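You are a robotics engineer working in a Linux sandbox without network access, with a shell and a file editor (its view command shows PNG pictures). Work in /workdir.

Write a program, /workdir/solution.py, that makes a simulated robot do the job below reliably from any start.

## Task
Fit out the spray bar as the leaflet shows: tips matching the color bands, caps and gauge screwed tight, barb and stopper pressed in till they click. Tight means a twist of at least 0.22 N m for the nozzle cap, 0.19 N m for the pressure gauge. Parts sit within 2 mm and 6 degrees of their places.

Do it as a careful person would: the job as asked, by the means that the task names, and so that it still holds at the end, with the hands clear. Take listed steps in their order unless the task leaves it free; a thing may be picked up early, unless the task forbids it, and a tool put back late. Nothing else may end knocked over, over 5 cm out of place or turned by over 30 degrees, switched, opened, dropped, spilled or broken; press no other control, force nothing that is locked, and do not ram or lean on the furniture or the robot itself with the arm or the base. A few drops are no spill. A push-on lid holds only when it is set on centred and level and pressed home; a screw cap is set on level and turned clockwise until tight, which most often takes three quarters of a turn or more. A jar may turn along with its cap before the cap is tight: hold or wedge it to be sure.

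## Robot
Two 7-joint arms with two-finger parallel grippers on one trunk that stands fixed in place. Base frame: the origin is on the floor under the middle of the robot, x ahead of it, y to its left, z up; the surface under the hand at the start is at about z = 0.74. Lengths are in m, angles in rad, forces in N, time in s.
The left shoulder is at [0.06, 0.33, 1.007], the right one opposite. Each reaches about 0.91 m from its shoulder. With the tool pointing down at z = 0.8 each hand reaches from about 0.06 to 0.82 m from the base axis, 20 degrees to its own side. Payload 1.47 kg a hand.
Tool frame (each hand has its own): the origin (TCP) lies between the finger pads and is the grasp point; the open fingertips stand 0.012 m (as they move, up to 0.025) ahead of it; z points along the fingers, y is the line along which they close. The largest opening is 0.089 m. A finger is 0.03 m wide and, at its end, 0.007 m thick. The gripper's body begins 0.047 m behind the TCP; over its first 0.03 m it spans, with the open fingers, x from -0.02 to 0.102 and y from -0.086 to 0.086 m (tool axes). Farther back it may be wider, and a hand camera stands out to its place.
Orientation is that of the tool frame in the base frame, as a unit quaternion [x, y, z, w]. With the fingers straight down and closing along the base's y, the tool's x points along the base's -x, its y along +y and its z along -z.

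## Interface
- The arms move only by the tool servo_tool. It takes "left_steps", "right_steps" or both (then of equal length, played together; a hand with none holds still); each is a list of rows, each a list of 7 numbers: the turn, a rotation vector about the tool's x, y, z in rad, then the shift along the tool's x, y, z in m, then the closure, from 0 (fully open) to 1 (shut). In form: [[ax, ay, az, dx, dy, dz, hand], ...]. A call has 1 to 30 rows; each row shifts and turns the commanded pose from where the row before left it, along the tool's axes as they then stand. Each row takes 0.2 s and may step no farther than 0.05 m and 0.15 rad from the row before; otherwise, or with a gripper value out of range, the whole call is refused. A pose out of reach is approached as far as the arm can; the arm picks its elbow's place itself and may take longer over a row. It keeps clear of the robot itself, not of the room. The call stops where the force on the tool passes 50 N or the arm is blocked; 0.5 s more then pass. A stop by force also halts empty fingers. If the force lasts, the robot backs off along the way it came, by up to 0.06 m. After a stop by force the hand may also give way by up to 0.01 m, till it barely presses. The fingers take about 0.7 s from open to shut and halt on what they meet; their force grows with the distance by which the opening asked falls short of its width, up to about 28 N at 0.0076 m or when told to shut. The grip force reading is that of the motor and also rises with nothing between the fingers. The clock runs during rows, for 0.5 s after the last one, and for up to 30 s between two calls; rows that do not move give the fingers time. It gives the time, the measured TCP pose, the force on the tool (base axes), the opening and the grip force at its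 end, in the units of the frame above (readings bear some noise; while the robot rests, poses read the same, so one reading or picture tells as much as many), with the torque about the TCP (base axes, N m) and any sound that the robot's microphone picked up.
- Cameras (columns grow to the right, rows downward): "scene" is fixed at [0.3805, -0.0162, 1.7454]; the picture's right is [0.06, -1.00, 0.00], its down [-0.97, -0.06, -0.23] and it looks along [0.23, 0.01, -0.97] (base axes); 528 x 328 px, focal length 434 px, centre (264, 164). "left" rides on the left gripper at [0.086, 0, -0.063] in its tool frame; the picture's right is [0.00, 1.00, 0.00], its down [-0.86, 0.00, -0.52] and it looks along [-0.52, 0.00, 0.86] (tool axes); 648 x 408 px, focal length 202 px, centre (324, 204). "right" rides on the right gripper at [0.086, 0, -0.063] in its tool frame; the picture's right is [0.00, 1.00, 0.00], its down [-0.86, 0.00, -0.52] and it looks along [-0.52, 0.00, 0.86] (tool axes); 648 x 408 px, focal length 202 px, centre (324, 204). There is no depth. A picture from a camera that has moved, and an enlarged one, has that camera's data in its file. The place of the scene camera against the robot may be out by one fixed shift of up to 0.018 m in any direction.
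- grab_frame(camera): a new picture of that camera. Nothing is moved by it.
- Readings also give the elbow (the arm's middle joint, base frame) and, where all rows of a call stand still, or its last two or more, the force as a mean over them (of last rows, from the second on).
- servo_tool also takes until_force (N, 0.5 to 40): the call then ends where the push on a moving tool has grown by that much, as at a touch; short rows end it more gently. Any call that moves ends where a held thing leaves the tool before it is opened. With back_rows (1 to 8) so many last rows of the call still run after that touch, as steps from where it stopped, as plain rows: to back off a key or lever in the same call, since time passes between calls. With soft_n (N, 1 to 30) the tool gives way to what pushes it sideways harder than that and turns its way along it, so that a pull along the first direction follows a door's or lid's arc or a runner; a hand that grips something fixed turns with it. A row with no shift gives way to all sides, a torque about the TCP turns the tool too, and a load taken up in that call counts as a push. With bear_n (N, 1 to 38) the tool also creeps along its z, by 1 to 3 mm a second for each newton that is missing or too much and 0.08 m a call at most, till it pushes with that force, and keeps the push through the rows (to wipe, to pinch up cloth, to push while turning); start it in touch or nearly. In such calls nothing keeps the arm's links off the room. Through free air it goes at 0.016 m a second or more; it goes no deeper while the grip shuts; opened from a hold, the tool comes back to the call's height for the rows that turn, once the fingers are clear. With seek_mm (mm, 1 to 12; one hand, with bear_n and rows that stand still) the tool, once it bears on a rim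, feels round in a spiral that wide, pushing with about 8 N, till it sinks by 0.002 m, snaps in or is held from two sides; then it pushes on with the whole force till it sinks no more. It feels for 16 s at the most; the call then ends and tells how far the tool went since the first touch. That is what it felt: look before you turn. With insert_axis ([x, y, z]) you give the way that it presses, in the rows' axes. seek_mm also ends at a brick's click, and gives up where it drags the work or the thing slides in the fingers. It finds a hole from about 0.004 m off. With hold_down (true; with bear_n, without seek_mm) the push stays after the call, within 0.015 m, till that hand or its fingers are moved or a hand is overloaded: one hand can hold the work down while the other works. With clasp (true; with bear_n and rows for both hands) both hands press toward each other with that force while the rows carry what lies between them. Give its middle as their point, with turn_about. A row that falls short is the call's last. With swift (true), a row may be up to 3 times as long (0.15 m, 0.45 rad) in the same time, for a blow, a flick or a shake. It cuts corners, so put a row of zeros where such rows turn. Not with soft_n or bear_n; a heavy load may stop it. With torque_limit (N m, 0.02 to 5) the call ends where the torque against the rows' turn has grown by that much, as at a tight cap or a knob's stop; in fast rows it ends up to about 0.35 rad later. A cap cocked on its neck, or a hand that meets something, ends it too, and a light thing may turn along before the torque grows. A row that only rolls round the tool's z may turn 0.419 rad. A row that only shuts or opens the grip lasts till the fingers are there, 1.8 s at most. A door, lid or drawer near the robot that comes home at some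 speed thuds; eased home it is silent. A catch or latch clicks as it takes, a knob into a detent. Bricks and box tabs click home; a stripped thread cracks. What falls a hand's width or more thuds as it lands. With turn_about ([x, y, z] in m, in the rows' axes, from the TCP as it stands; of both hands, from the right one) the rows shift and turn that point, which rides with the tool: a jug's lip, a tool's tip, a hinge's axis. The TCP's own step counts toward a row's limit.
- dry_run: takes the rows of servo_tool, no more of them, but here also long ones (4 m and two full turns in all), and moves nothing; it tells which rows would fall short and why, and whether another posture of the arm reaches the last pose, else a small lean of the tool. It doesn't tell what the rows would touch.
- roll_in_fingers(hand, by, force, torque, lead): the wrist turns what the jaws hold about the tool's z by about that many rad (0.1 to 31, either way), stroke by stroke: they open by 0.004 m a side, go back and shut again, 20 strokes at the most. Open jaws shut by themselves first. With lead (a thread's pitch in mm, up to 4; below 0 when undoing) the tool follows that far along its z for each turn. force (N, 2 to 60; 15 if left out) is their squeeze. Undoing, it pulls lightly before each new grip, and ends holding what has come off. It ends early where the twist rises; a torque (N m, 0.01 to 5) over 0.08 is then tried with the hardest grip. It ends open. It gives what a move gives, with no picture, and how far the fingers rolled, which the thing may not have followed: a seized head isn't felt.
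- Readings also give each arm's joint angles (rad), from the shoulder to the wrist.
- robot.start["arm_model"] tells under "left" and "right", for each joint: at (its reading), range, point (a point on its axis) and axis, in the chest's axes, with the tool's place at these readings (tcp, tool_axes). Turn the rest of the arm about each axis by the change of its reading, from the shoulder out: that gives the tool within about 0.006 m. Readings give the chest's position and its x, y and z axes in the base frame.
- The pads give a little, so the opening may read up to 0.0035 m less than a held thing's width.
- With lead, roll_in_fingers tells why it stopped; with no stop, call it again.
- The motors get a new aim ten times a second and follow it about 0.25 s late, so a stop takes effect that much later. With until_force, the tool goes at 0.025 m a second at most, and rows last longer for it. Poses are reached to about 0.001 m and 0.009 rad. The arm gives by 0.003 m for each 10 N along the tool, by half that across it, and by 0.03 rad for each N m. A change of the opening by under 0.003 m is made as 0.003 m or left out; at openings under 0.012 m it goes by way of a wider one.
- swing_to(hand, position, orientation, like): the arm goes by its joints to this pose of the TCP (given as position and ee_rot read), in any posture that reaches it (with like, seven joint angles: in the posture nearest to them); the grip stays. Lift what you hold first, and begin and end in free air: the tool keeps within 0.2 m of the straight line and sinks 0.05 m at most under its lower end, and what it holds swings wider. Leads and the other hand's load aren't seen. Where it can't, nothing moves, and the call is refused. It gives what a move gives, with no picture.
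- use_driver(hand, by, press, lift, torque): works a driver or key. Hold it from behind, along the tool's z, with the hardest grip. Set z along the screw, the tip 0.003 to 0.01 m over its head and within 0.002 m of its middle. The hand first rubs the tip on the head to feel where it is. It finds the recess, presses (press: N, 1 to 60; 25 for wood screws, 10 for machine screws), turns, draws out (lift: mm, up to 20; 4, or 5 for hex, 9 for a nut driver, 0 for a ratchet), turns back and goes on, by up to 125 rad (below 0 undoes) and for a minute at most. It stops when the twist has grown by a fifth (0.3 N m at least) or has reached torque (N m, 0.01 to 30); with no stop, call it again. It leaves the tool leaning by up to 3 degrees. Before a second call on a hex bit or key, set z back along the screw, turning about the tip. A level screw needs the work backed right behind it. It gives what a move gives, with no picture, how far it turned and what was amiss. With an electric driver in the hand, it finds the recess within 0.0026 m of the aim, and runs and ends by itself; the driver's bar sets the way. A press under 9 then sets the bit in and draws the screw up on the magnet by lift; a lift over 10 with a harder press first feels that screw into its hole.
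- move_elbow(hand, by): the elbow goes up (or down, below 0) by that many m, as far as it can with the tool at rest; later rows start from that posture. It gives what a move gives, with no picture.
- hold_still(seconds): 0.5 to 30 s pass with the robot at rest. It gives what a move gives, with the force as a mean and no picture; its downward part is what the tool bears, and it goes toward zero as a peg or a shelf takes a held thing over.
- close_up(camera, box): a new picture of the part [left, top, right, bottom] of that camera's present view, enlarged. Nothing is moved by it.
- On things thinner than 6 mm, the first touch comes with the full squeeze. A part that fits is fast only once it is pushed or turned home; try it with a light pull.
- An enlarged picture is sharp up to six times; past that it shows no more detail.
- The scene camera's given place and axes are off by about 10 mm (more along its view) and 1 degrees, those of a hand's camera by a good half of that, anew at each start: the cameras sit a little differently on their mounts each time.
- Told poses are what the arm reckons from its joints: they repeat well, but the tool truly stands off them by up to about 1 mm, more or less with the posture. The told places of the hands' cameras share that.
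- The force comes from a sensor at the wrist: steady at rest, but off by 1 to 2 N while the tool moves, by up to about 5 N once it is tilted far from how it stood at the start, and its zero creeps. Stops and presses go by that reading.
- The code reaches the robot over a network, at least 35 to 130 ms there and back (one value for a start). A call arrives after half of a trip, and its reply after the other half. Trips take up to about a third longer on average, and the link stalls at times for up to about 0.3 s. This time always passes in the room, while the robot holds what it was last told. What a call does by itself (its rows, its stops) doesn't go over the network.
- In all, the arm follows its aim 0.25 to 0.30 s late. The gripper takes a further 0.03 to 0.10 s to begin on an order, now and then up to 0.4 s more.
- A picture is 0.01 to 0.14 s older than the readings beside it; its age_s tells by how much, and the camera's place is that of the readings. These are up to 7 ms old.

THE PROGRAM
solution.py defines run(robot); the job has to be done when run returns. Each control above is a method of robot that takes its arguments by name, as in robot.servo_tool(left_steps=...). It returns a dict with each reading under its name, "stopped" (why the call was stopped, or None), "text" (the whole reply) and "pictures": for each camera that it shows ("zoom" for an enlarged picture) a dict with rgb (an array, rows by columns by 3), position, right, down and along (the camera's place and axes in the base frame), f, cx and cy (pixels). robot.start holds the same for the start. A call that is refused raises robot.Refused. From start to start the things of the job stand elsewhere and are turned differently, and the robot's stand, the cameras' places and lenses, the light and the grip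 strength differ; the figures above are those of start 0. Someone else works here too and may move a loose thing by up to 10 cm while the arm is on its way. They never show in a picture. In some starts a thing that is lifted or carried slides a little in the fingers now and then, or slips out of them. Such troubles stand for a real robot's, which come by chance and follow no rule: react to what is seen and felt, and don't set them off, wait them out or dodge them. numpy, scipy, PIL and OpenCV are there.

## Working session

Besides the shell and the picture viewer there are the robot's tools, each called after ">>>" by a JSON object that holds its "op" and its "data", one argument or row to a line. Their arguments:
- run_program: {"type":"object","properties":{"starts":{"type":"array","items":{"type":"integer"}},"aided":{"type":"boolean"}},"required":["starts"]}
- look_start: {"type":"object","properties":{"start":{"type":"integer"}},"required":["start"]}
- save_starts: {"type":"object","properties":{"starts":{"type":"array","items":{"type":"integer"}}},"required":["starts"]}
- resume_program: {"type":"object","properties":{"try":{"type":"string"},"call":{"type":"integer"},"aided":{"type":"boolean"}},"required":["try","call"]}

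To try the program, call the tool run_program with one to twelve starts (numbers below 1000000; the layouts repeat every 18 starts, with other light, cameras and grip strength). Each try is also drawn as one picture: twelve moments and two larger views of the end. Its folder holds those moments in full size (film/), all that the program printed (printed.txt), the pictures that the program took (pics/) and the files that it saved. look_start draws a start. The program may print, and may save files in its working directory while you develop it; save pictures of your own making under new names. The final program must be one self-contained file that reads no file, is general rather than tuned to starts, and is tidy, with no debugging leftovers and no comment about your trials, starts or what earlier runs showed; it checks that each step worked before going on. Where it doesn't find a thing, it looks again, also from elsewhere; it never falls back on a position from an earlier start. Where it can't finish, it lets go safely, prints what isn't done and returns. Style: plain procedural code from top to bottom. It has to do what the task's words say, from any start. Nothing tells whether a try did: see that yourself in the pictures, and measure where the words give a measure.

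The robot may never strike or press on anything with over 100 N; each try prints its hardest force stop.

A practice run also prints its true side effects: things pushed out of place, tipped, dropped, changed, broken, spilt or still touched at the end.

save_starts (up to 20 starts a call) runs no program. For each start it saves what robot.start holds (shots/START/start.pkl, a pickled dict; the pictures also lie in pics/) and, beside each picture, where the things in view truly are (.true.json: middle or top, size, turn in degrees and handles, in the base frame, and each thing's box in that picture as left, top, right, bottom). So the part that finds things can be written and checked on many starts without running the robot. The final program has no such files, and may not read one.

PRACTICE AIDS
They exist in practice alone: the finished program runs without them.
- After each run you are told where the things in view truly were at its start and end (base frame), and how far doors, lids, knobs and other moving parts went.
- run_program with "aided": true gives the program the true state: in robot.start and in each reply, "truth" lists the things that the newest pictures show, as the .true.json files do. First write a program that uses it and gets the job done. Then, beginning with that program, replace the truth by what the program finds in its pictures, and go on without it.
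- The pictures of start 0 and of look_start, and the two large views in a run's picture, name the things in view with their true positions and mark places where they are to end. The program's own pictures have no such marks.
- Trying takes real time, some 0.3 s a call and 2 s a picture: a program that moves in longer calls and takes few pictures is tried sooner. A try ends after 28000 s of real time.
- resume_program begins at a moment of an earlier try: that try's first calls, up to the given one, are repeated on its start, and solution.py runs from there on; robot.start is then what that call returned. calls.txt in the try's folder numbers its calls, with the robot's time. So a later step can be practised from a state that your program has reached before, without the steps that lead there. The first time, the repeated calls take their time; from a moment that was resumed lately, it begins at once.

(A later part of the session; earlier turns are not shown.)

```bash
cd /workdir; cat dev/src/e_job.py
```

```text
# ---------------------------------------------------------------- taking and carrying

def in_the_hand(hand):
    """The held part's pose in the room."""
    (place, axes), held = tool_pose(hand), arms[hand]["held"]
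    return {"kind": held["kind"], "foot": place + axes @ held["foot"], "axes": axes @ held["axes"]}


def against_the_hand(hand, part):
    """A part's pose in the tool frame."""
    place, axes = tool_pose(hand)
    return {"kind": part["kind"], "foot": (part["foot"] - place) @ axes, "axes": axes.T @ part["axes"]}


def holding(hand):
    held = arms[hand]["held"]
    return held is not None and held["width"] - 2.2 * MM < opening(hand) < held["width"] + 4 * MM


def jaw_gap(hand):
    return round(opening(hand) if arms[hand]["held"] else FULL_OPEN * (1 - arms[hand]["closure"]), 3)


def load(hand):
    """The pieces of the held part in the tool frame."""
    return solid(arms[hand]["held"]) if arms[hand]["held"] else []


def in_the_clear(hand, start, end):
    """Both poses, raised to one height at which the hand and its load clear all between them."""
    points = np.concatenate(list(gripper_points(jaw_gap(hand))) + load(hand))
    maps = height_maps(start[0], obstacles(None))
    height = max(place[2] + max(0.0, 4 * MM - room_under(maps, 2, place + points @ tool_axes(heading, lean).T))
                 for place, heading, lean in [start] + leg(start, end, 0.008))
    return [raised(pose, height - pose[0][2]) for pose in (start, end)]


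def stand_back(hand, pose, target, size):
    """The pose drawn back so that the camera sees a target past the fingers, from as straight above as it can."""
    place, heading, lean = pose
    axes, ahead = tool_axes(heading, lean), level(heading)
    eye, near = place + axes @ CAMERA_PLACE, place + np.concatenate(gripper_pieces(jaw_gap(hand))[:2] + load(hand)) @ axes.T
    drop = eye[2] - target[2]
    shadows = eye + (near - eye) * drop / (eye[2] - near[:, 2:])
    wanted = max((shadows @ ahead).max() + size, eye @ ahead - drop * np.tan(max(0, 6 * DEG - lean)))
    return within_reach(hand, (place - ahead * (wanted - target @ ahead), heading, lean))


def come_down(hand, pose):
    """Travel to a pose in free air, the last part straight down and ready for a touch."""
    travel(hand, pose)
    if lower_to(hand, pose[0][2], 6.0, 0):
        raise Trouble("the %s hand met something on its way down" % hand)


def grasp(part, plan):
    """Look at a part once more from close by, and shut the fingers on it as planned."""
    hand, grip, kind = plan["hand"], plan["grip"], part["kind"]
    arms[hand]["closure"] = 1 - (grip["width"] + JAW_ROOM) / FULL_OPEN
    pick = unwound(hand, plan["pick"])
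    corner, size = pick[0][2] - finger_drop(pick[2], grip["tip"]), np.ptp(np.concatenate(solid(part))[:, :2], axis=0).max()
    above = raised(pick, max(0.02, TABLE + 0.045 - corner))
    lookout, above = in_the_clear(hand, stand_back(hand, above, middle(part), size / 2 + 4 * MM), above)
    come_down(hand, lookout)
    seen = fit(view_of(hand, middle(part), 3 if size > 0.025 else 4.5), part, ON_A_FLOOR, (4, 2, 1, 0.6))
    note("hover", kind, (middle(seen) - middle(part)) / MM, seen["match"])
    if seen["match"] < 0.3 or across(middle(seen), middle(part)) > 5 * MM:
        raise Trouble("the %s is not where it was seen" % kind)
    turn = wrap(stances(seen)[0][0] - stances(part)[0][0])
    pick = orbit((pick[0] + seen["foot"] - part["foot"], *pick[1:]), seen["foot"], turn)
    settle(hand, raised(pick, above[0][2] - pick[0][2]), 0.6 * MM, 3)
    on_the_floor = corner < floor_at(middle(part)) + MM and kind == "gasket"
    touched = lower_to(hand, pick[0][2] - 4 * MM * on_the_floor, 4.0, 4 * MM + 4 * MM * on_the_floor)
    note("down", touched, (tool_pose(hand)[0] - pick[0]) / MM, reading(hand, "wrist_force"))
    if touched and tool_pose(hand)[0][2] > pick[0][2] + 2 * MM:
        raise Trouble("the fingers met something beside the " + kind)
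    if not touched and not on_the_floor:
        settle(hand, pick, 0.7 * MM, 3)
    width = set_jaws(hand, grip["width"] - 4.5 * MM if kind == "gasket" else 0)
    note("shut", width / MM, reading(hand, "grasp_force"), reading(hand, "wrist_force"))
    if not (0.4 * grip["width"] if "loose" in grip else grip["width"] - 2.5 * MM) < width < grip["width"] + 2.5 * MM:
        raise Trouble("the jaws did not shut on the " + kind)
    held = against_the_hand(hand, seen)
    if "loose" not in grip:
        axis = unit(held["axes"][:, 2] * (1, 0, 1))
        held.update(foot=held["foot"] * (1, 0, 1), axes=np.column_stack([np.cross((0, 1, 0), axis), (0, 1, 0), axis]))
    arms[hand]["held"] = dict(held, width=width)


def pick_up(part, plan):
    """Grip a part and lift it; a stance that fails is shunned from then on."""
    hand = plan["hand"]
    put_to_work(hand)
    try:
        grasp(part, plan)
        world["parts"] = [other for other in world["parts"] if other is not part]
        glide(hand, raised(aim(hand), 0.02), stride=0.005)
        if not holding(hand):
            raise Trouble("the %s did not come up with the fingers" % part["kind"])
    except Trouble:
        arms[hand]["failed"].append(plan["pick"])
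        part["close"] = False
        raise


def see_held(hand):
    """Measure how the part lies in the fingers; its height and tilt change only if it has clearly slid."""
    part, (_, heading, _) = in_the_hand(hand), aim(hand)
    size = radius_of(part["kind"])
    view = view_of(hand, middle(part), 2.5 if size > 0.0125 else 3.5 if size > 0.01 else 5)
    sideways = level(heading + np.pi / 2)
    flat = [shift(level(heading), 0.004), shift(sideways, 0.002)]
    still = fit(view, part, flat, (3, 1.5, 0.8, 0.4))
    slid = fit(view, part, flat + [shift(UP, 0.005), twist(sideways, 8 * DEG)], (5, 3, 1.5, 0.8, 0.4))
    tilt = (slid["axes"][:, 2] - part["axes"][:, 2]) @ level(heading)
    note("held", part["kind"], ((still["foot"] - part["foot"]) @ tool_axes(heading, 0) / MM)[:2], still["match"], "slid", (slid["foot"] - part["foot"]) @ tool_axes(heading, 0) * (1, 1, -1) / MM, np.degrees(tilt), slid["match"], opening(hand) / MM)
    clearly = abs(slid["foot"][2] - part["foot"][2]) > 2.5 * MM or abs(tilt) > 3 * DEG
    seen = slid if clearly and slid["match"] > still["match"] + 0.05 else still
    if not holding(hand):
        raise Trouble("the %s has slipped out" % part["kind"])
    arms[hand]["held"].update(against_the_hand(hand, seen))


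def upright_over(hand, foot, heading):
    """The tool pose that holds the part upright with its foot at that place."""
    held = arms[hand]["held"]
    lean = np.arctan2(held["axes"][0, 2], -held["axes"][2, 2])
    return foot - tool_axes(heading, lean) @ held["foot"], heading, lean


def let_go(hand):
    set_jaws(hand, min(FULL_OPEN, opening(hand) + JAW_ROOM))
    arms[hand]["held"] = None
    glide(hand, raised(aim(hand), 0.03), stride=0.008)


def set_down(hand, rest, put):
    """Leave the held part on the table, to be looked at anew."""
    come_down(hand, raised(put, 0.025))
    if rest["axes"][2, 2] > 0.99 and rest["kind"] in ("strainer", "gauge", "barb", "stopper"):
        see_held(hand)
        glide(hand, upright_over(hand, in_the_hand(hand)["foot"], aim(hand)[1]))
    lower_to(hand, aim(hand)[0][2] - (np.concatenate(solid(in_the_hand(hand)))[:, 2].min() - TABLE) - 6 * MM, 3.0, 12 * MM)
    note("set", (in_the_hand(hand)["foot"] - rest["foot"]) / MM, reading(hand, "wrist_force"))
    world["parts"].append(dict(in_the_hand(hand), agreed=1.0, close=False))
    let_go(hand)


# ---------------------------------------------------------------- putting parts into ports

def see_port(view, port):
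    """Find a port's bore, darker or more coloured than its rim, and move the known bar to match."""
    rim = covered(view, placed(port, [drum(0, 0, 13)])) & ~covered(view, placed(port, [drum(0, 0, 9.5)]))
    off = tones(view) - np.median(tones(view)[rim], 0)
    view["bore"] = view["bore", ] = (np.hypot(off[..., 0], off[..., 1]) - off[..., 2] - 0.05) / 0.5
    tries = [fit(view, dict(port, foot=port["foot"] + start), ON_A_FLOOR[:2], (2.5, 1.5, 0.8, 0.4))
             for start in np.r_[RING[:1] * 0, RING[::6] * 2.5 * MM]]
    seen = max(tries, key=lambda seen: seen["match"])
    moved = seen["foot"] - port["foot"]
    note("port", port["kind"], (moved / MM)[:2], seen["match"])
    if seen["match"] > 0.35:
        for thing in [world["bar"]] + world["ports"] + [part for other in world["ports"] for part in other["holds"]]:
            thing["foot"] = thing["foot"] + moved
    return seen["match"] > 0.35


def present(hand, port, heading):
    """Hold the part next to its port, measure both from the one pose, and bring it over the port."""
    over = UP * (0.022 if arms[hand]["held"]["kind"] == "cap" else 0.008)
    pose = unwound(hand, upright_over(hand, port["foot"] + over, heading))
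    lookout, above = in_the_clear(hand, stand_back(hand, pose, port["foot"], 14 * MM), pose)
    come_down(hand, lookout)
    see_held(hand)
    see_port(view_of(hand, port["foot"], 6), port)
    pose = upright_over(hand, port["foot"] + over, aim(hand)[1])
    if abs(pose[2] - lookout[2]) > 12 * DEG:
        raise Trouble("the %s has turned in the fingers" % arms[hand]["held"]["kind"])
    glide(hand, raised(pose, max(0, above[0][2] - pose[0][2])))
    settle(hand, pose)


def depth_in(hand, port):
    return port["foot"][2] - in_the_hand(hand)["foot"][2]


def finger_room(hand, port):
    """How far the fingers' lowest corner is over a port's rim."""
    return tool_pose(hand)[0][2] - finger_drop(aim(hand)[2], fingertip(opening(hand))) - port["foot"][2]


def push_down(hand, port, depth, force, slow=5 * MM):
    """Lower the held part to that depth under the rim, or till the push has grown by that force."""
    return lower_to(hand, aim(hand)[0][2] - (depth - depth_in(hand, port)) - force / 2500, force, slow + force / 2500)


def feed(hand, port, enough, depth, force):
    """Lower the held part into the port; where it stops short of deep enough, try all around."""
    start = aim(hand)
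    for offset in np.r_[RING[:1] * 0, RING[::6] * 1.8 * MM, RING[::4] * 3.4 * MM]:
        if offset.any():
            glide(hand, raised(aim(hand), 2.5 * MM))
            settle(hand, (np.r_[(start[0] + offset)[:2], aim(hand)[0][2]], *start[1:]), 0.6 * MM, 1)
        touched = push_down(hand, port, depth, force, depth + 2 * MM)
        note("feed", offset[:2] / MM, touched, depth_in(hand, port) / MM, finger_room(hand, port) / MM, (in_the_hand(hand)["foot"] - port["foot"])[:2] / MM, reading(hand, "wrist_force"))
        if not holding(hand):
            break
        if depth_in(hand, port) > enough:
            return
    raise Trouble("the %s does not go into its port" % arms[hand]["held"]["kind"])


def tamp(hand, port, top, force):
    """Press on what is in a port with the edge of the shut fingertips; returns how far over that top they stopped."""
    heading, lean = aim(hand)[1], np.clip(aim(hand)[2], 30 * DEG, 45 * DEG)
    edge = tool_axes(heading, lean) @ (-14.5 * MM, 0, fingertip(0) - MM)
    pose = (port["foot"] + UP * top - edge + UP * MM, heading, lean)
    arms[hand]["closure"] = 1.0
    glide(hand, raised(pose, max(0.012, aim(hand)[0][2] - pose[0][2])))
    settle(hand, raised(pose, 0.012), 0.6 * MM, 2)
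    lower_to(hand, pose[0][2] - 3 * MM - force / 2500, force, 8 * MM + force / 2500)
    over = tool_pose(hand)[0][2] - pose[0][2]
    note("tamp", over / MM, (tool_pose(hand)[0] - pose[0])[:2] / MM, reading(hand, "wrist_force"), world["heard"])
    glide(hand, raised(aim(hand), 0.02))
    return over


def seated(port, kind):
    return {"kind": kind, "foot": port["foot"] - UP * seat_of(kind)[0], "axes": np.eye(3)}


def height_of(kind):
    return max(piece[:, 2].max() for piece in KINDS[kind][1] + KINDS[kind][2])


def sits_well(hand, port, kind):
    """Whether a look from straight above shows the part upright in the middle of its port."""
    top = port["foot"] + UP * max(0, height_of(kind) - seat_of(kind)[0])
    place, heading, lean = aim(hand)
    pose = (np.r_[place[:2], top[2] + 0.012 + finger_drop(lean, fingertip(opening(hand)))], heading, lean)
    start, lookout = in_the_clear(hand, aim(hand), stand_back(hand, pose, top, 14 * MM))
    glide(hand, start, lookout)
    view = view_of(hand, top, 6)
    see_port(view, port)
    part = seated(port, kind)
    seen = fit(view, part, [shift((1, 0, 0), 0.002), shift((0, 1, 0), 0.002), shift(UP, 0.003)], (2, 1, 0.6, 0.4))
    note("sits", kind, (seen["foot"] - part["foot"]) / MM, seen["match"])
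    return seen["match"] > 0.3 and across(seen["foot"], part["foot"]) < 1.5 * MM


def drop_in(hand, port, kind):
    """Put a strainer, gasket or tip on its seat in a nozzle."""
    depth, room = seat_of(kind)[0], finger_room(hand, port) + depth_in(hand, port)
    if kind == "strainer":
        feed(hand, port, min(13 * MM, room - 3 * MM), min(depth, room) - 2.5 * MM, 5.0)
    elif kind == "gasket":
        feed(hand, port, room - 2.5 * MM, room + MM, 4.0)
    else:
        feed(hand, port, depth - 1.4 * MM, depth + MM, 9.0)
    let_go(hand)
    well = sits_well(hand, port, kind)
    if kind == "gasket" or not well:
        tamp(hand, port, height_of(kind) - depth, 9.0)
        well = sits_well(hand, port, kind)
    if not well:
        raise Trouble("the %s does not sit in its nozzle" % kind)


def press_in(hand, port, kind):
    """Press the barb or the stopper in till it clicks."""
    depth = seat_of(kind)[0]
    feed(hand, port, 4 * MM, depth, 6.0)
    world["heard"] = ""
    push_down(hand, port, depth + 2 * MM, 38.0, depth)
    note("press", depth_in(hand, port) / MM, finger_room(hand, port) / MM, reading(hand, "wrist_force"), opening(hand) / MM, world["heard"])
    let_go(hand)
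    tamp(hand, port, height_of(kind) - depth, 39.0)
    sits_well(hand, port, kind)


# ---------------------------------------------------------------- screwing

PITCH = 1.45 * MM / (2 * np.pi)
TIGHT = {"cap": 0.35, "gauge": 0.32}


def twist_on(hand, port):
    """The torque about a port's axis that the wrist feels, counterclockwise from above."""
    lever = tool_pose(hand)[0] - port["foot"]
    return (reading(hand, "wrist_torque") + np.cross(lever, reading(hand, "wrist_force")))[2]


def turn_about_port(hand, port, start, by, step, **options):
    """Swing the tool about a port's axis, following the thread; returns why it stopped short, or None."""
    turns = np.linspace(0, by, int(abs(by) / step) + 2)[1:]
    return follow(hand, [raised(orbit(start, port["foot"], turn), turn * PITCH) for turn in turns], **options)


def as_measured(hand):
    """The pose in which the tool stands, and so the one in which it pushes least."""
    place, axes = tool_pose(hand)
    return place, aim(hand)[1] + wrap(np.arctan2(axes[0, 1], -axes[1, 1]) - aim(hand)[1]), aim(hand)[2]


def screw_tight(hand, port, stroke, idle):
    """Turn the held part clockwise, stroke by stroke, till it takes the wanted twist; returns the angle."""
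    held, (first, last), home = arms[hand]["held"], stroke, aim(hand)
    turned = 0.0
    while turned < 8 * 2 * np.pi:
        start = as_measured(hand)
        stopped = turn_about_port(hand, port, raised(start, -2.5 * MM * (turned < 2 * np.pi)), last - start[1], 0.1, free=False, torque_limit=0.14)
        note("turn", np.degrees(turned + start[1] - as_measured(hand)[1]), (tool_pose(hand)[0] - home[0])[2] / MM, reading(hand, "wrist_force"), twist_on(hand, port) - idle, opening(hand) / MM, bool(stopped))
        while stopped and aim(hand)[1] > last - 10 * DEG:
            follow(hand, [orbit(aim(hand), port["foot"], -1.5 * DEG)] * 2, free=False)
            twist = twist_on(hand, port) - idle
            if twist > TIGHT[held["kind"]]:
                note("tight", np.degrees(turned + start[1] - aim(hand)[1]), twist, depth_in(hand, port) / MM, world["heard"])
                return turned + start[1] - aim(hand)[1]
        turned += start[1] - aim(hand)[1]
        set_jaws(hand, held["width"] + 9 * MM)
        regrip = raised(orbit(home, port["foot"], first - home[1]), -turned * PITCH)
        follow(hand, [orbit(regrip, port["foot"], turn) for turn in np.linspace(aim(hand)[1] - first, 0, 18)[1:]])
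        settle(hand, regrip, MM, 1)
        set_jaws(hand, 0)
    raise Trouble("the %s does not get tight" % held["kind"])


def screw_in(hand, port, kind, plan):
    """Set the cap or the gauge on its thread and turn it tight."""
    idle, depth = twist_on(hand, port), seat_of(kind)[0]
    feed(hand, port, 7 * MM if kind == "cap" else 4 * MM, depth + MM, 5.0)
    stroke = np.array(plan["stroke"]) + aim(hand)[1] - plan["put"][1]
    screw_tight(hand, port, stroke, idle)
    let_go(hand)


# ---------------------------------------------------------------- the job

def best_plan(kind, port):
    """The known part of that kind that is best taken next, and the plan to fit it or to move it to a better place."""
    wanted = sum(1 for other_kind, other in steps() if other_kind == kind and not is_fitted(kind, other))
    parts = sorted((part for part in world["parts"] if part["kind"] == kind), key=lambda part: -part["agreed"])[:wanted]
    parts.sort(key=lambda part: (middle(part) - port["foot"]) @ (port["foot"] - world["ports"][6]["foot"]), reverse=True)
    choices = []
    for part in parts:
        choices.append((part, plan_fitting(part, port) or {"cost": np.inf}))
        if choices[-1][1]["cost"] < 4:
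            break
    part, plan = min(choices, key=lambda choice: choice[1]["cost"], default=(None, None))
    if part is None or not part.get("close") or plan["cost"] < 4:
        return part, plan
    for part, _ in sorted(choices, key=lambda choice: choice[0] is not part):
        relay = plan_relay(part, port) or plan_pinch(part)
        if relay and relay["cost"] + 0.5 < plan["cost"]:
            return part, relay
        if "hand" in plan:
            break
    return part, plan


def choose(kind, port):
    """A closely seen part of that kind with its plan; looks over the table again if none is known."""
    for shift in SURVEYS:
        for _ in range(8):
            part, plan = best_plan(kind, port)
            if part is None:
                break
            if part.get("close"):
                if "hand" not in plan:
                    raise Trouble("no way was found to take the " + kind)
                return part, plan
            look_closely(plan.get("hand", "left" if middle(part)[1] > 0 else "right"), part)
        world["parts"] = find_parts(survey(shift))
    raise Trouble("no %s was found" % kind)


def make_safe():
    """After a mishap: put down what a hand still holds, or open it, and raise it."""
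    hand = world["at work"]
    take_stock(hand)
    if holding(hand):
        glide(hand, raised(aim(hand), 0.02), stride=0.005)
        part, spot = in_the_hand(hand), free_spots()[0]
        move = np.r_[spot - middle(part)[:2], TABLE - np.concatenate(solid(part))[:, 2].min()]
        heading = outward(hand, np.r_[spot, 0])
        put = orbit((aim(hand)[0] + move, *aim(hand)[1:]), np.r_[spot, 0], heading - aim(hand)[1])
        set_down(hand, dict(part, foot=part["foot"] + move), put)
    else:
        let_go(hand)


def steps():
    """The kinds of part with their ports, in the leaflet's order."""
    inlet, gauge_port, *nozzles, flush_port = world["ports"]
    return ([("strainer", port) for port in nozzles] + [("gasket", port) for port in nozzles]
            + [(port["band"] + " tip", port) for port in nozzles] + [("cap", port) for port in nozzles]
            + [("gauge", gauge_port), ("barb", inlet), ("stopper", flush_port)])


def is_fitted(kind, port):
    return any(part["kind"] == kind for part in port["holds"])


def fit_part(kind, port):
    """Bring one part to its port and fix it there, starting afresh after a mishap."""
    for _ in range(6):
        part, plan = choose(kind, port)
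        hand = plan["hand"]
        note("PLAN", kind, middle(part)[:2] / MM, "relay" * ("rest" in plan), hand, plan["cost"], np.degrees([plan["pick"][1], plan["pick"][2], plan["put"][1], plan["put"][2]]), plan["grip"].get("lowest", 0) / MM, plan["grip"].get("ahead", 0) / MM)
        try:
            pick_up(part, plan)
            if "rest" in plan:
                set_down(hand, plan["rest"], unwound(hand, plan["put"]))
                continue
            present(hand, port, plan["stroke"][0] if kind in SCREWED and False else plan["put"][1])
            if kind in SCREWED:
                screw_in(hand, port, kind, plan)
            elif port["kind"] == "nozzle":
                drop_in(hand, port, kind)
            else:
                press_in(hand, port, kind)
            port["holds"].append(seated(port, kind))
            return
        except Trouble as trouble:
            note("TROUBLE", trouble)
            make_safe()
    raise Trouble("the %s could not be fitted" % kind)


def begin(robot):
    world.update({"robot": robot, "readings": robot.start, "at work": None, "heard": ""})
    for hand in SIDE:
        lens = robot.start["pictures"][hand]
        arms[hand] = {"aim": (None, -np.pi * SIDE[hand], 0.0), "closure": 0.0, "held": None, "failed": [],
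                      "eye": CAMERA_PLACE, "eye_axes": CAMERA_AXES, "calibrated": False,
                      "lens": {"f": lens["f"], "centre": np.array([lens["cx"], lens["cy"]]), "size": np.array(lens["rgb"].shape[1::-1])}}
        take_stock(hand)
    put_to_work("left")
    take_in_the_table()


def do_the_job():
    for kind, port in steps():
        if not is_fitted(kind, port):
            checkpoint(tag=kind)
            fit_part(kind, port)


def run(robot):
    try:
        begin(robot)
        do_the_job()
    except Trouble as trouble:
        print("Stopped:", trouble)
    for hand in SIDE:
        park(hand)
```

```bash
cd /workdir; cat dev/src/b_vision.py
```

```text
# ---------------------------------------------------------------- shapes and colours

RING = np.array([level(turn) for turn in np.linspace(0, 2 * np.pi, 36, endpoint=False)])


def drum(bottom, top, radius, top_radius=None):
    """Corner points of a round piece; sizes in mm."""
    return np.r_[RING * radius + UP * bottom, RING * (top_radius or radius) + UP * top] * MM


def block(xs, ys, zs):
    """Corner points of a box; limits in mm."""
    return np.array([(x, y, z) for x in xs for y in ys for z in zs]) * MM


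# Limits on (log red/green, log blue/green, log brightness), each taken against the table's:
# three weights, the least sum, and the sum's margin in a plain case.
COLOURS = {
    "yellow": [(0, -1, 0, 0.21, 0.35), (-1, -1, 0, 0.09, 0.15), (1, 0, 0, -0.12, 0.15)],
    "wood": [(0, -1, 0, 0.3, 0.25), (1, 0, 0, 0.12, 0.12)],
    "orange": [(1, 0.3, 0, 0.33, 0.2), (0, -1, 0, 0.27, 0.2), (1, 1, 0, -0.12, 0.15)],
    "red": [(1, 0, 0, 0.45, 0.45), (0, 1, 0, -0.33, 0.12), (1, -2, 0, 0.3, 0.3)],
    "green": [(-1, -1, 0, 0.45, 0.45), (-1, 0, 0, 0.1, 0.2)],
    "blue": [(-1, 1, 0, 0.28, 0.28), (0, 1, 0, 0.1, 0.15)],
    "purple": [(1, 1, 0, 0.4, 0.4), (0, 1, 0, 0.15, 0.15), (1, 0, 0, 0.1, 0.15)],
    "black": [(0.7, -0.7, -1, 0.28, 0.25), (1, 0, 0, -0.04, 0.06), (-1, 0, 0, -0.4, 0.1), (0, 1, 0, -0.35, 0.1)],
    "paper": [(0, 0.4, 1, 0.05, 0.2), (0, 1, 0, -0.45, 0.1), (1, -1, 0, 0.12, 0.08)],
    "white": [(1.2, -1.2, 1, 0.28, 0.3), (0, 1, 0, -0.5, 0.1), (1, -1, 0, 0.08, 0.08), (-1, 0, 0, -0.45, 0.1)],
}

# Per kind: its colour, the pieces in that colour, its other pieces, and the tilts at which it rests,
# the usual one first.  Heights count from the end that goes in first.
TIP = [drum(0, 4, 9.2), drum(4, 18, 6.5), drum(18, 20, 6.5, 4.5)]
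KINDS = {
    "strainer": ("yellow", [drum(23.7, 26.6, 9.15), drum(0, 2, 6.3)], [drum(2, 23.7, 6.15)], (0, 83, 180)),
    "gasket": ("orange", [drum(0, 4, 9.15)], [], (0, 36)),
    "green tip": ("green", TIP, [], (0, 101, 180)),
    "yellow tip": ("yellow", TIP, [], (0, 101, 180)),
    "blue tip": ("blue", TIP, [], (0, 101, 180)),
    "red tip": ("red", TIP, [], (0, 101, 180)),
    "cap": ("black", [drum(0, 17, 16.6)], [], (0, 90)),
    "gauge": ("white", [drum(44, 44.5, 23.5)], [drum(22, 44, 25), drum(0, 22, 6.6)], (0, 50)),
    "barb": ("white", [drum(0.4, 34, 7.9), drum(14, 26, 13)] + [drum(low, low + 8, 9.2, 7.6) for low in (34, 42, 50)], [], (97, 0)),
    "stopper": ("purple", [drum(0, 13, 5.9), drum(13, 29, 11.8)], [], (90, 0, 180)),
    "peg rack": ("wood", [block((-16, 16), (-97.5, 97.5), (0, 6))], [], (0,)),
    "strainer rack": ("wood", [block((-16.5, 16.5), (-100, 100), (0, 12))], [], (0,)),
    "fitting rack": ("wood", [block((-20, 20), (-82.5, 82.5), (0, 15))], [], (0,)),
    "nozzle": ("bore", [drum(-1, -1, 9.55)], [], ()),
    "inlet": ("bore", [drum(-1.2, -1.2, 8.2)], [], ()),
    "gauge port": ("bore", [drum(-1.2, -1.2, 6.85)], [], ()),
    "flush port": ("bore", [drum(-1.2, -1.2, 6.2)], [], ()),
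}
LOOSE, RACKS = tuple(KINDS)[:10], tuple(KINDS)[10:13]
PEG_PLACES = (-0.075, -0.025, 0.025, 0.075)
PEG = [drum(6, 15, 7), drum(15, 19, 4)]
BANDS = ("green", "yellow", "blue", "red")

# The bar's ports: kind, place along the bar and height of the rim over the table, in mm.
PORTS = [("inlet", 220, 61), ("gauge port", 150, 61), ("nozzle", 75, 80), ("nozzle", 0, 80), ("nozzle", -75, 80),
         ("nozzle", -150, 80), ("flush port", -215, 61)]
STANDS = (-112.5, 112.5)
BAR = ([block((-13, 13), (-246, 246), (13, 33)), block((-9, 9), (-246, 246), (33, 39))]
       + [block((-44, 44), (y - 11, y + 11), (0, 9)) for y in STANDS]
       + [block((-19, 19), (y - 9, y + 9), (9, 49)) for y in STANDS]
       + [drum(9, 13, 6) + np.array([x, y, 0]) * MM for x in (-32, 32) for y in STANDS]
       + [block((-17, 17), (y - 17, y + 17), (9, 43)) for _, y, _ in PORTS]
       + [drum(43, rim, 13.3) + np.array([0, y, 0]) * MM for _, y, rim in PORTS])


def placed(thing, pieces):
    return [thing["foot"] + piece @ thing["axes"].T for piece in pieces]


def solid(thing):
    return placed(thing, KINDS[thing["kind"]][1] + KINDS[thing["kind"]][2])


def radius_of(kind):
    return max(piece[:, 0].max() for piece in KINDS[kind][1] + KINDS[kind][2])


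def middle(thing):
    points = np.concatenate(solid(thing))
    heights = (points - thing["foot"]) @ thing["axes"][:, 2]
    return thing["foot"] + thing["axes"][:, 2] * (heights.min() + heights.max()) / 2


def resting(kind, tilt, heading, floor):
    """A thing of that kind over the origin, tilted toward the heading and touching the floor."""
    thing = {"kind": kind, "foot": np.zeros(3), "axes": Rotation.from_euler("yz", [tilt, heading]).as_matrix()}
    thing["foot"] = UP * (floor - np.concatenate(solid(thing))[:, 2].min())
    return thing


def gripper_pieces(gap):
    """The gripper's boxes in the tool frame; the two finger plates come first."""
    face, tip = gap / 2 / MM, fingertip(gap) / MM
    fingers = [((-15.5, 15.5), (0, 7), (-42, -0.5)), ((-9, 9), (7, 12.5), (-42, -6)), ((-16, 16), (0, 20), (-75, -40)),
               ((-8, 8), (15, 38), (-80, -48)), ((-8, 8), (15, min(58, 88 - face)), (-90, -60))]
    return ([block(xs, side * (face + np.array(ys)), tip + np.array(zs)) for xs, ys, zs in fingers for side in (-1, 1)]
            + [block((-20, 22), (-52, 52), (-77, -47)), block((-29, 29), (-52, 52), (-100, -77)),
               block((-38, 38), (-52, 52), (-160, -100)), block((-58, -33), (-16, 16), (-118, -83)),
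               block((22, 112), (-16, 16), (-100, -57)), block((-50, 50), (-50, 50), (-300, -160))])


def chroma(rgb):
    logs = np.log(rgb + 6)
    return np.stack([logs[..., 0] - logs[..., 1], logs[..., 2] - logs[..., 1]], -1)


def tones(view):
    """Hue and brightness of each pixel against the table's."""
    if "tones" not in view:
        glare = (view["rgb"][..., :2].min(2) > 252) * np.clip((240 - view["rgb"][..., 2]) / 20, 0, 1)
        rgb = cv2.GaussianBlur(view["rgb"] + glare[..., None] * np.float32([64, 64, 0]), (0, 0), 0.6)
        hue, light = chroma(rgb), np.log(rgb + 6).mean(2)
        table = arms[view["hand"]]["table"]
        for width in (0.12, 0.06):
            bare = (np.abs(hue - table).max(2) < width) & (light > 3.7)
            table = np.median(hue[bare], 0) if bare.mean() > 0.03 else table
        usual = np.median(light[bare]) if bare.any() else np.median(light)
        bare = (bare & (np.abs(light - usual) < 0.35)).astype(np.float32)
        lit, share = (cv2.blur(cv2.blur(image, (91, 91)), (91, 91)) for image in (bare * (light - usual), bare))
        view["tones"] = np.dstack([hue - table, light - usual - lit / (share + 0.05)]).astype(np.float32)
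    return view["tones"]


def likeness(view, colour):
    """How well each pixel matches a colour: about 1 where it does, below 0 where it doesn't."""
    if colour not in view:
        limits = np.array(COLOURS[colour], np.float32)
        view[colour] = ((tones(view) @ limits[:, :3].T - limits[:, 3]) / limits[:, 4]).min(2)
    return view[colour]


def contrast(view, colour):
    """An image in which things of that colour stand out with true edges."""
    if (colour,) not in view:
        view[colour,] = tones(view) @ np.float32(COLOURS[colour][0][:3]) / COLOURS[colour][0][4]
    return view[colour,]


def covered(view, pieces):
    """The pixels that these pieces take up."""
    mask = np.zeros(view["rgb"].shape[:2], np.uint8)
    for piece in pieces:
        if ((piece - view["eye"]) @ view["axes"][:, 2]).min() > 0.01:
            cv2.fillConvexPoly(mask, cv2.convexHull(project(view, piece).astype(np.int32)), 1)
    return mask > 0


def own_fingers(view):
    if "fingers" not in view:
        place, axes = view["tool"]
        mask = covered(view, placed({"foot": place, "axes": axes}, gripper_pieces(view["opening"])[:10]))
        view["fingers"] = cv2.dilate(mask.astype(np.uint8), np.ones((7, 7), np.uint8)) > 0
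    return view["fingers"]


def pixels_per_mm(view, point):
    return view["f"] * MM / ((point - view["eye"]) @ view["axes"][:, 2])


# ---------------------------------------------------------------- fitting shapes to pictures

def outline(view, pieces, plain=()):
    """Points on the outline of some convex pieces, and the outline's normals in the picture.

    The plain pieces have no outline of their own; they only hide what lies behind them.
    """
    hulls, points, normals, owners = [], [], [], []
    for number, piece in enumerate(list(pieces) + list(plain)):
        corners = cv2.convexHull(project(view, piece).astype(np.float32), returnPoints=False)[:, 0]
        loop = piece[np.r_[corners, corners[0]]]
        flat = project(view, loop)
        sides = np.diff(flat, axis=0)
        facing = unit(np.column_stack([sides[:, 1], -sides[:, 0]]) + 1e-12)
        way = np.r_[0, np.cumsum(np.linalg.norm(sides, axis=1))]
        stops = np.arange(0.5, way[-1], max(1.0, way[-1] / 150, pixels_per_mm(view, piece[0])))
        hulls.append((facing, (facing * flat[:-1]).sum(1), np.linalg.norm(piece.mean(0) - view["eye"])))
        points.append(np.column_stack([np.interp(stops, way, column) for column in loop.T]))
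        normals.append(facing[np.searchsorted(way, stops) - 1])
        owners.append(np.full(len(stops), number))
    points, normals, owners = np.concatenate(points), np.concatenate(normals), np.concatenate(owners)
    beside, depths = project(view, points) + normals, np.array([hull[2] for hull in hulls])[owners]
    free = (owners < len(pieces)) & in_picture(view, beside, 3) & (sample(own_fingers(view), beside) == 0)
    for number, (facing, limits, depth) in enumerate(hulls):
        if number < len(pieces):
            free &= (owners == number) | ((beside @ facing.T - limits).max(1) > 0)
        else:
            free &= (depths < depth) | (((beside - 4 * normals) @ facing.T - limits).max(1) > 0)
    return points[free], normals[free]


def outline_of(view, thing):
    return outline(view, *(placed(thing, pieces) for pieces in KINDS[thing["kind"]][1:3]))


def fit(view, thing, freedom, reaches):
    """Move a thing till its outline lies on the picture's edges, and note from 0 to 1 how well it does.

    Each row of freedom is a shift and a turn by which the thing may well be off; reaches are in mm.
    """
    colour, pieces = KINDS[thing["kind"]][:2]
    image, thing, freedom = contrast(view, colour), dict(thing), np.array(freedom)
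    total, stiff = np.zeros(len(freedom)), 3 * np.eye(len(freedom))
    for reach in reaches:
        pivot = np.concatenate(placed(thing, pieces)).mean(0)
        scale = pixels_per_mm(view, pivot)
        rows, misses = edge_equations(view, image, *outline_of(view, thing), pivot, max(1.5, reach * scale), 0.05)
        step = robust_step(rows @ freedom.T, misses, stiff, -stiff @ total, max(0.5, reach * scale / 5))
        total += step
        move = step @ freedom
        turn = Rotation.from_rotvec(move[3:]).as_matrix()
        thing.update(foot=pivot + move[:3] + turn @ (thing["foot"] - pivot), axes=turn @ thing["axes"])
    points, normals = outline_of(view, thing)
    if len(points) < 12:
        return dict(thing, match=0.0)
    pixels = project(view, points)
    misses, steepness = find_edges(image, pixels, normals, max(2.0, 1.5 * scale))
    filled = sample(likeness(view, colour), pixels - max(1.5, scale) * normals) > 0
    return dict(thing, match=float(np.mean(filled * (steepness > 0.06) / (1 + (misses / max(1.0, 0.7 * scale)) ** 2))))


def shift(way, size):
    return np.r_[np.array(way) * size, 0, 0, 0]


def twist(way, size):
    return np.r_[0, 0, 0, np.array(way) * size]


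ON_A_FLOOR = [shift((1, 0, 0), 0.02), shift((0, 1, 0), 0.02), twist(UP, 0.7)]


def pegs():
    return [{"foot": rack["foot"] + rack["axes"][:, 1] * along, "axes": rack["axes"]}
            for rack in world["racks"] if rack["kind"] == "peg rack" for along in PEG_PLACES]


def floor_at(place):
    """Height of the table or rack under a place."""
    for rack in world["racks"]:
        size = KINDS[rack["kind"]][1][0].max(0)
        if (np.abs((place - rack["foot"]) @ rack["axes"])[:2] < size[:2]).all():
            return TABLE + size[2]
    return TABLE


def ways_to_rest(view, kind, pixel, heading):
    """The poses in which a thing of that kind could show at this pixel, the usual ones first."""
    spot = on_plane(view, pixel, TABLE + 0.012)
    floor = TABLE if kind in RACKS else floor_at(spot)
    if kind == "gasket":
        peg = min(pegs(), key=lambda peg: across(peg["foot"], spot), default=None)
        away = across(peg["foot"], spot) if peg else 1.0
        poses = [(0, 0, TABLE + 0.015)] * (away < 0.007) + [(0, 0, floor)] * (away > 0.012)
        if 0.007 <= away < 0.018:
            poses.append((36 * DEG, np.arctan2(*(spot - peg["foot"])[1::-1]), floor))
        groups = [poses]
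    elif kind in RACKS:
        groups = [[(0, heading + np.pi / 2, floor)]]
    else:
        turns = 8 if kind == "stopper" else 2
        groups = [[(tilt * DEG, heading + 2 * np.pi * turn / turns, floor) for turn in range(turns if tilt % 180 else 1)]
                  for tilt in KINDS[kind][3]]
    for group in groups:
        things = [resting(kind, *pose) for pose in group]
        for thing in things:
            centre = placed(thing, KINDS[kind][1])[0].mean(0) if KINDS[kind][2] else middle(thing)
            thing["foot"] = thing["foot"] + on_plane(view, pixel, centre[2]) - centre
        yield things


def blobs(view, mask, least, most):
    """Middle pixel and heading of the long side for each patch whose area, in square mm, is in range."""
    count, labels, stats, centres = cv2.connectedComponentsWithStats(mask.astype(np.uint8))
    for label in range(1, count):
        spot = on_plane(view, centres[label], TABLE)
        area = stats[label, cv2.CC_STAT_AREA] / pixels_per_mm(view, spot) ** 2
        if least < area < most and 0.27 < spot[0] < 0.98 and abs(spot[1]) < 0.62:
            ground = on_plane(view, np.argwhere(labels == label)[::3, ::-1], TABLE)[:, :2]
            long_side = np.linalg.eigh(np.cov(ground.T))[1][:, 1]
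            yield centres[label] + 0.5, np.arctan2(long_side[1], long_side[0])


def cores(view, mask, radius):
    """What stays of a mask's patches, their holes filled, when that many mm are pared off."""
    filled = np.zeros(mask.shape, np.uint8)
    cv2.drawContours(filled, cv2.findContours(mask.astype(np.uint8), cv2.RETR_EXTERNAL, cv2.CHAIN_APPROX_SIMPLE)[0], -1, 1, -1)
    scale = pixels_per_mm(view, on_plane(view, np.array(mask.shape[::-1]) / 2, TABLE))
    return cv2.distanceTransform(filled, cv2.DIST_L2, 5) > radius * scale


def find(view, kind, hidden):
    """The poses in which things of a kind would explain what the view shows outside the hidden pixels."""
    colour, pieces = KINDS[kind][:2]
    mask = (likeness(view, colour) > 0) & ~hidden
    if kind in RACKS:
        spots = list(blobs(view, cores(view, mask, 3), 3000, 10000))
    else:
        pare = {"cap": 11, "gauge": 12, "barb": 3, "gasket": 0, "strainer": 1}.get(kind, 2)
        spots = list(blobs(view, cores(view, mask, pare), 15, 2500 if colour in ("white", "black") else 900))
    found = []
    for pixel, heading in spots:
        for rank, things in enumerate(ways_to_rest(view, kind, pixel, heading)):
            tries = [fit(view, thing, ON_A_FLOOR, (7, 4, 2, 1.2)) for thing in things]
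            for thing in sorted(tries, key=lambda thing: -thing["match"])[:2]:
                if thing["match"] > 0.3 and in_picture(view, project(view, np.concatenate(placed(thing, pieces))), 2).all():
                    sight = unit(view["eye"] - thing["foot"])[2] * pixels_per_mm(view, thing["foot"]) ** 0.25
                    found.append(dict(thing, rank=rank, worth=thing["match"] * sight, view=view, pixel=pixel))
    return found


def inside(point, points):
    """How far a point lies inside the hull of some points in the plane."""
    return cv2.pointPolygonTest(cv2.convexHull(points.astype(np.float32)), (point[0], point[1]), True)


def overlap(thing, other):
    """Whether a thing's middle lies on or right beside another thing, seen from above."""
    return inside(middle(thing), np.concatenate(solid(other))[:, :2]) > -0.65 * radius_of(thing["kind"])


def best_of(things):
    """The things whose place on the table and in the picture no better seen one takes."""
    kept = []
    for thing in sorted(things, key=lambda thing: -thing["worth"]):
        view, pixel = thing.pop("view"), thing.pop("pixel")
        if not any(overlap(thing, other) or inside(pixel, project(view, np.concatenate(solid(other)))) > 0 for other in kept):
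            kept.append(thing)
    return kept


# ---------------------------------------------------------------- what stands on the table

GRID = np.stack(np.meshgrid(np.arange(0.3, 1.0, 0.002), np.arange(-0.62, 0.62, 0.002), [0.0], indexing="ij"), -1)[:, :, 0]


def from_above(view, image, height):
    """An image laid out on the grid, and the cells that the view holds."""
    pixels = project(view, GRID + UP * height)
    return sample(image, pixels), in_picture(view, pixels, 2)


def leaflet_pixels(view):
    """The pixels of any wide sheet of paper."""
    paper = cv2.morphologyEx((likeness(view, "paper") > 0).astype(np.uint8), cv2.MORPH_CLOSE, np.ones((5, 5), np.uint8))
    mask = np.zeros(paper.shape, np.uint8)
    for contour in cv2.findContours(paper, cv2.RETR_EXTERNAL, cv2.CHAIN_APPROX_SIMPLE)[0]:
        ground = on_plane(view, contour[:, 0], TABLE)
        if cv2.contourArea(ground[:, :2].astype(np.float32)) > 0.006 and ground[:, 0].mean() > 0.75 > 1.3 * abs(ground[:, 1].mean()):
            cv2.fillConvexPoly(mask, cv2.convexHull(contour), 1)
    return mask > 0


def find_leaflet(views):
    """Slabs that step back and up over the leaning leaflet."""
    hides, shows = np.zeros((2,) + GRID.shape[:2], bool)
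    for view in views:
        paper, seen = from_above(view, leaflet_pixels(view).astype(np.float32), TABLE)
        hides |= seen & (paper > 0.5)
        shows |= seen & (paper < 0.5) & (from_above(view, np.abs(tones(view)[..., :2]).max(2), TABLE)[0] < 0.07)
    cells = GRID[cv2.morphologyEx((hides & ~shows).astype(np.uint8), cv2.MORPH_OPEN, np.ones((3, 3), np.uint8)) > 0]
    if not len(cells):
        return []
    rim = cells[cv2.convexHull(cells[:, :2].astype(np.float32), returnPoints=False)[:, 0]]
    return [np.r_[rim + (0.014 * step, 0, TABLE + 0.045 * step), rim + (0.014 * step, 0, TABLE + 0.045 * (step + 1))]
            for step in range(7)]


def find_racks(views):
    """The wooden racks; the one for the gaskets has pegs where the other has dark holes."""
    racks = []
    for view in views:
        for rack in [rack for kind in RACKS for rack in find(view, kind, leaflet_pixels(view))]:
            spots = [drum(10, 10, 4) + np.array([0, along, 0]) for along in PEG_PLACES]
            top, holes = (np.median(tones(view)[covered(view, placed(rack, pieces)), 2]) for pieces in (KINDS[rack["kind"]][1], spots))
            holed = holes < top - 0.55
            racks.append(rack if rack["kind"] == "fitting rack" else dict(rack, kind="strainer rack" if holed else "peg rack"))
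    racks = best_of(racks)
    return [rack for number, rack in enumerate(racks) if rack["kind"] not in [other["kind"] for other in racks[:number]]]


def band_colours(views, bar):
    """How much of each band colour shows around the neck of each nozzle."""
    shares = np.zeros((4, len(BANDS)))
    for view in views:
        for row, (_, along, _) in enumerate(PORTS[2:6]):
            neck = covered(view, placed(bar, [drum(43, 55, 17) + np.array([0, along, 0]) * MM]))
            shares[row] += [(likeness(view, colour)[neck] > 0).sum() for colour in BANDS]
    return shares


def fit_bar(views, bar):
    """The bar shifted to where its bores show darkest within their rims, with that score."""
    shifts = np.array([(x, y, 0) for x in range(-18, 19, 2) for y in range(-8, 9, 2)]) * MM
    scores = np.zeros(len(shifts))
    for view in views:
        for kind, along, rim in PORTS:
            centre = bar["foot"] + (bar["axes"][:, 1] * along + UP * rim) * MM
            if in_picture(view, project(view, centre), 30):
                for sign, radius in ((1, 11.5), (-1, radius_of(kind) / MM - 2)):
                    pixels = project(view, centre + shifts[:, None] + RING[::2] * radius * MM)
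                    scores += sign * np.clip(sample(tones(view)[..., 2], pixels), -0.8, 0).mean(1)
    return dict(bar, foot=bar["foot"] + shifts[scores.argmax()], score=scores.max())


def find_stands(views):
    """The bar's middle and turn, by the red feet of its two stands; None if they don't show."""
    layers = [from_above(view, ((likeness(view, "red") > 0) & ~leaflet_pixels(view)).astype(np.float32), TABLE + 0.008)
              for view in views]
    red = sum(layer * seen for layer, seen in layers) / np.maximum(1, sum(seen for _, seen in layers))
    offsets = np.moveaxis(np.mgrid[-70:71, -70:71] * 2.0, 0, -1)
    tries = []
    for turn in np.arange(-90, 90, 3) * DEG:
        x, y = np.abs(offsets @ level(turn)[:2]), np.abs(np.abs(offsets @ level(turn + np.pi / 2)[:2]) - STANDS[1])
        feet, around = (20 < x) & (x < 44) & (y < 11), (20 < x) & (x < 52) & (y < 19)
        score = cv2.filter2D(red.astype(np.float32), -1, (1.5 * feet - 0.5 * around) / feet.sum(), borderType=cv2.BORDER_CONSTANT)
        tries.append((score.max(), turn, GRID[np.unravel_index(score.argmax(), score.shape)] + UP * TABLE))
    score, turn, foot = max(tries, key=lambda entry: entry[0])
    return (foot, turn) if score > 0.2 else None


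def find_ports(views, foot, turn):
    """The bar the right way round, and its ports with the colours of their bands; None if these don't show."""
    ends = [max((fit_bar(views, {"foot": foot, "axes": Rotation.from_euler("z", turn + half + off * DEG).as_matrix()})
                 for off in np.arange(-4, 4.1, 0.5)), key=lambda bar: bar["score"]) for half in (0, np.pi)]
    for bar in sorted(ends, key=lambda bar: -bar["score"]):
        shares = band_colours(views, bar)
        rows, colours = linear_sum_assignment(np.sqrt(shares), maximize=True)
        if shares[rows, colours].min() > 25:
            bands = [None, None] + [BANDS[colour] for colour in colours] + [None]
            return bar, [{"kind": kind, "band": band, "axes": bar["axes"], "holds": [],
                          "foot": bar["foot"] + (bar["axes"][:, 1] * along + UP * rim) * MM}
                         for band, (kind, along, rim) in zip(bands, PORTS)]
    return None


def fitted_pieces():
    """The bar with all that has been fitted to it."""
    return placed(world["bar"], BAR) + [piece for port in world["ports"] for part in port["holds"] for piece in solid(part)]


def out_of_sight(view):
    """The pixels in which no loose part can show."""
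    if "hidden" not in view:
        hidden = own_fingers(view) | leaflet_pixels(view) | covered(view, world["leaflet"][:1] + fitted_pieces())
        view["hidden"] = cv2.dilate(hidden.astype(np.uint8), np.ones((3, 3), np.uint8)) > 0
    return view["hidden"]


def in_plain_sight(view, part):
    pixels = project(view, np.concatenate(solid(part)))
    return in_picture(view, pixels, 8).all() and sample(out_of_sight(view), pixels).mean() < 0.25


def find_parts(views):
    """The loose parts that some views show; each is judged by all the views that have it in plain sight."""
    nearby = [shift((1, 0, 0), 0.002), shift((0, 1, 0), 0.002), twist(UP, 0.05)]
    parts = []
    for view in views:
        wood = cv2.dilate(covered(view, [solid(rack)[0] for rack in world["racks"]]).astype(np.uint8), np.ones((5, 5), np.uint8)) > 0
        wood &= tones(view)[..., 1] < -0.25
        for kind in LOOSE:
            for part in find(view, kind, out_of_sight(view) | (wood & (KINDS[kind][0] in ("yellow", "white")))):
                matches = [fit(other, part, nearby, (2.5, 1.2))["match"] for other in views
                           if other is not view and in_plain_sight(other, part)]
                agreed = (part["match"] + sum(matches) + 0.2) / (len(matches) + 1.4) - 0.08 * part["rank"]
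                if agreed > 0.33:
                    parts.append(dict(part, agreed=agreed, worth=agreed + 0.1 * part["worth"]))
    return best_of(parts)
```

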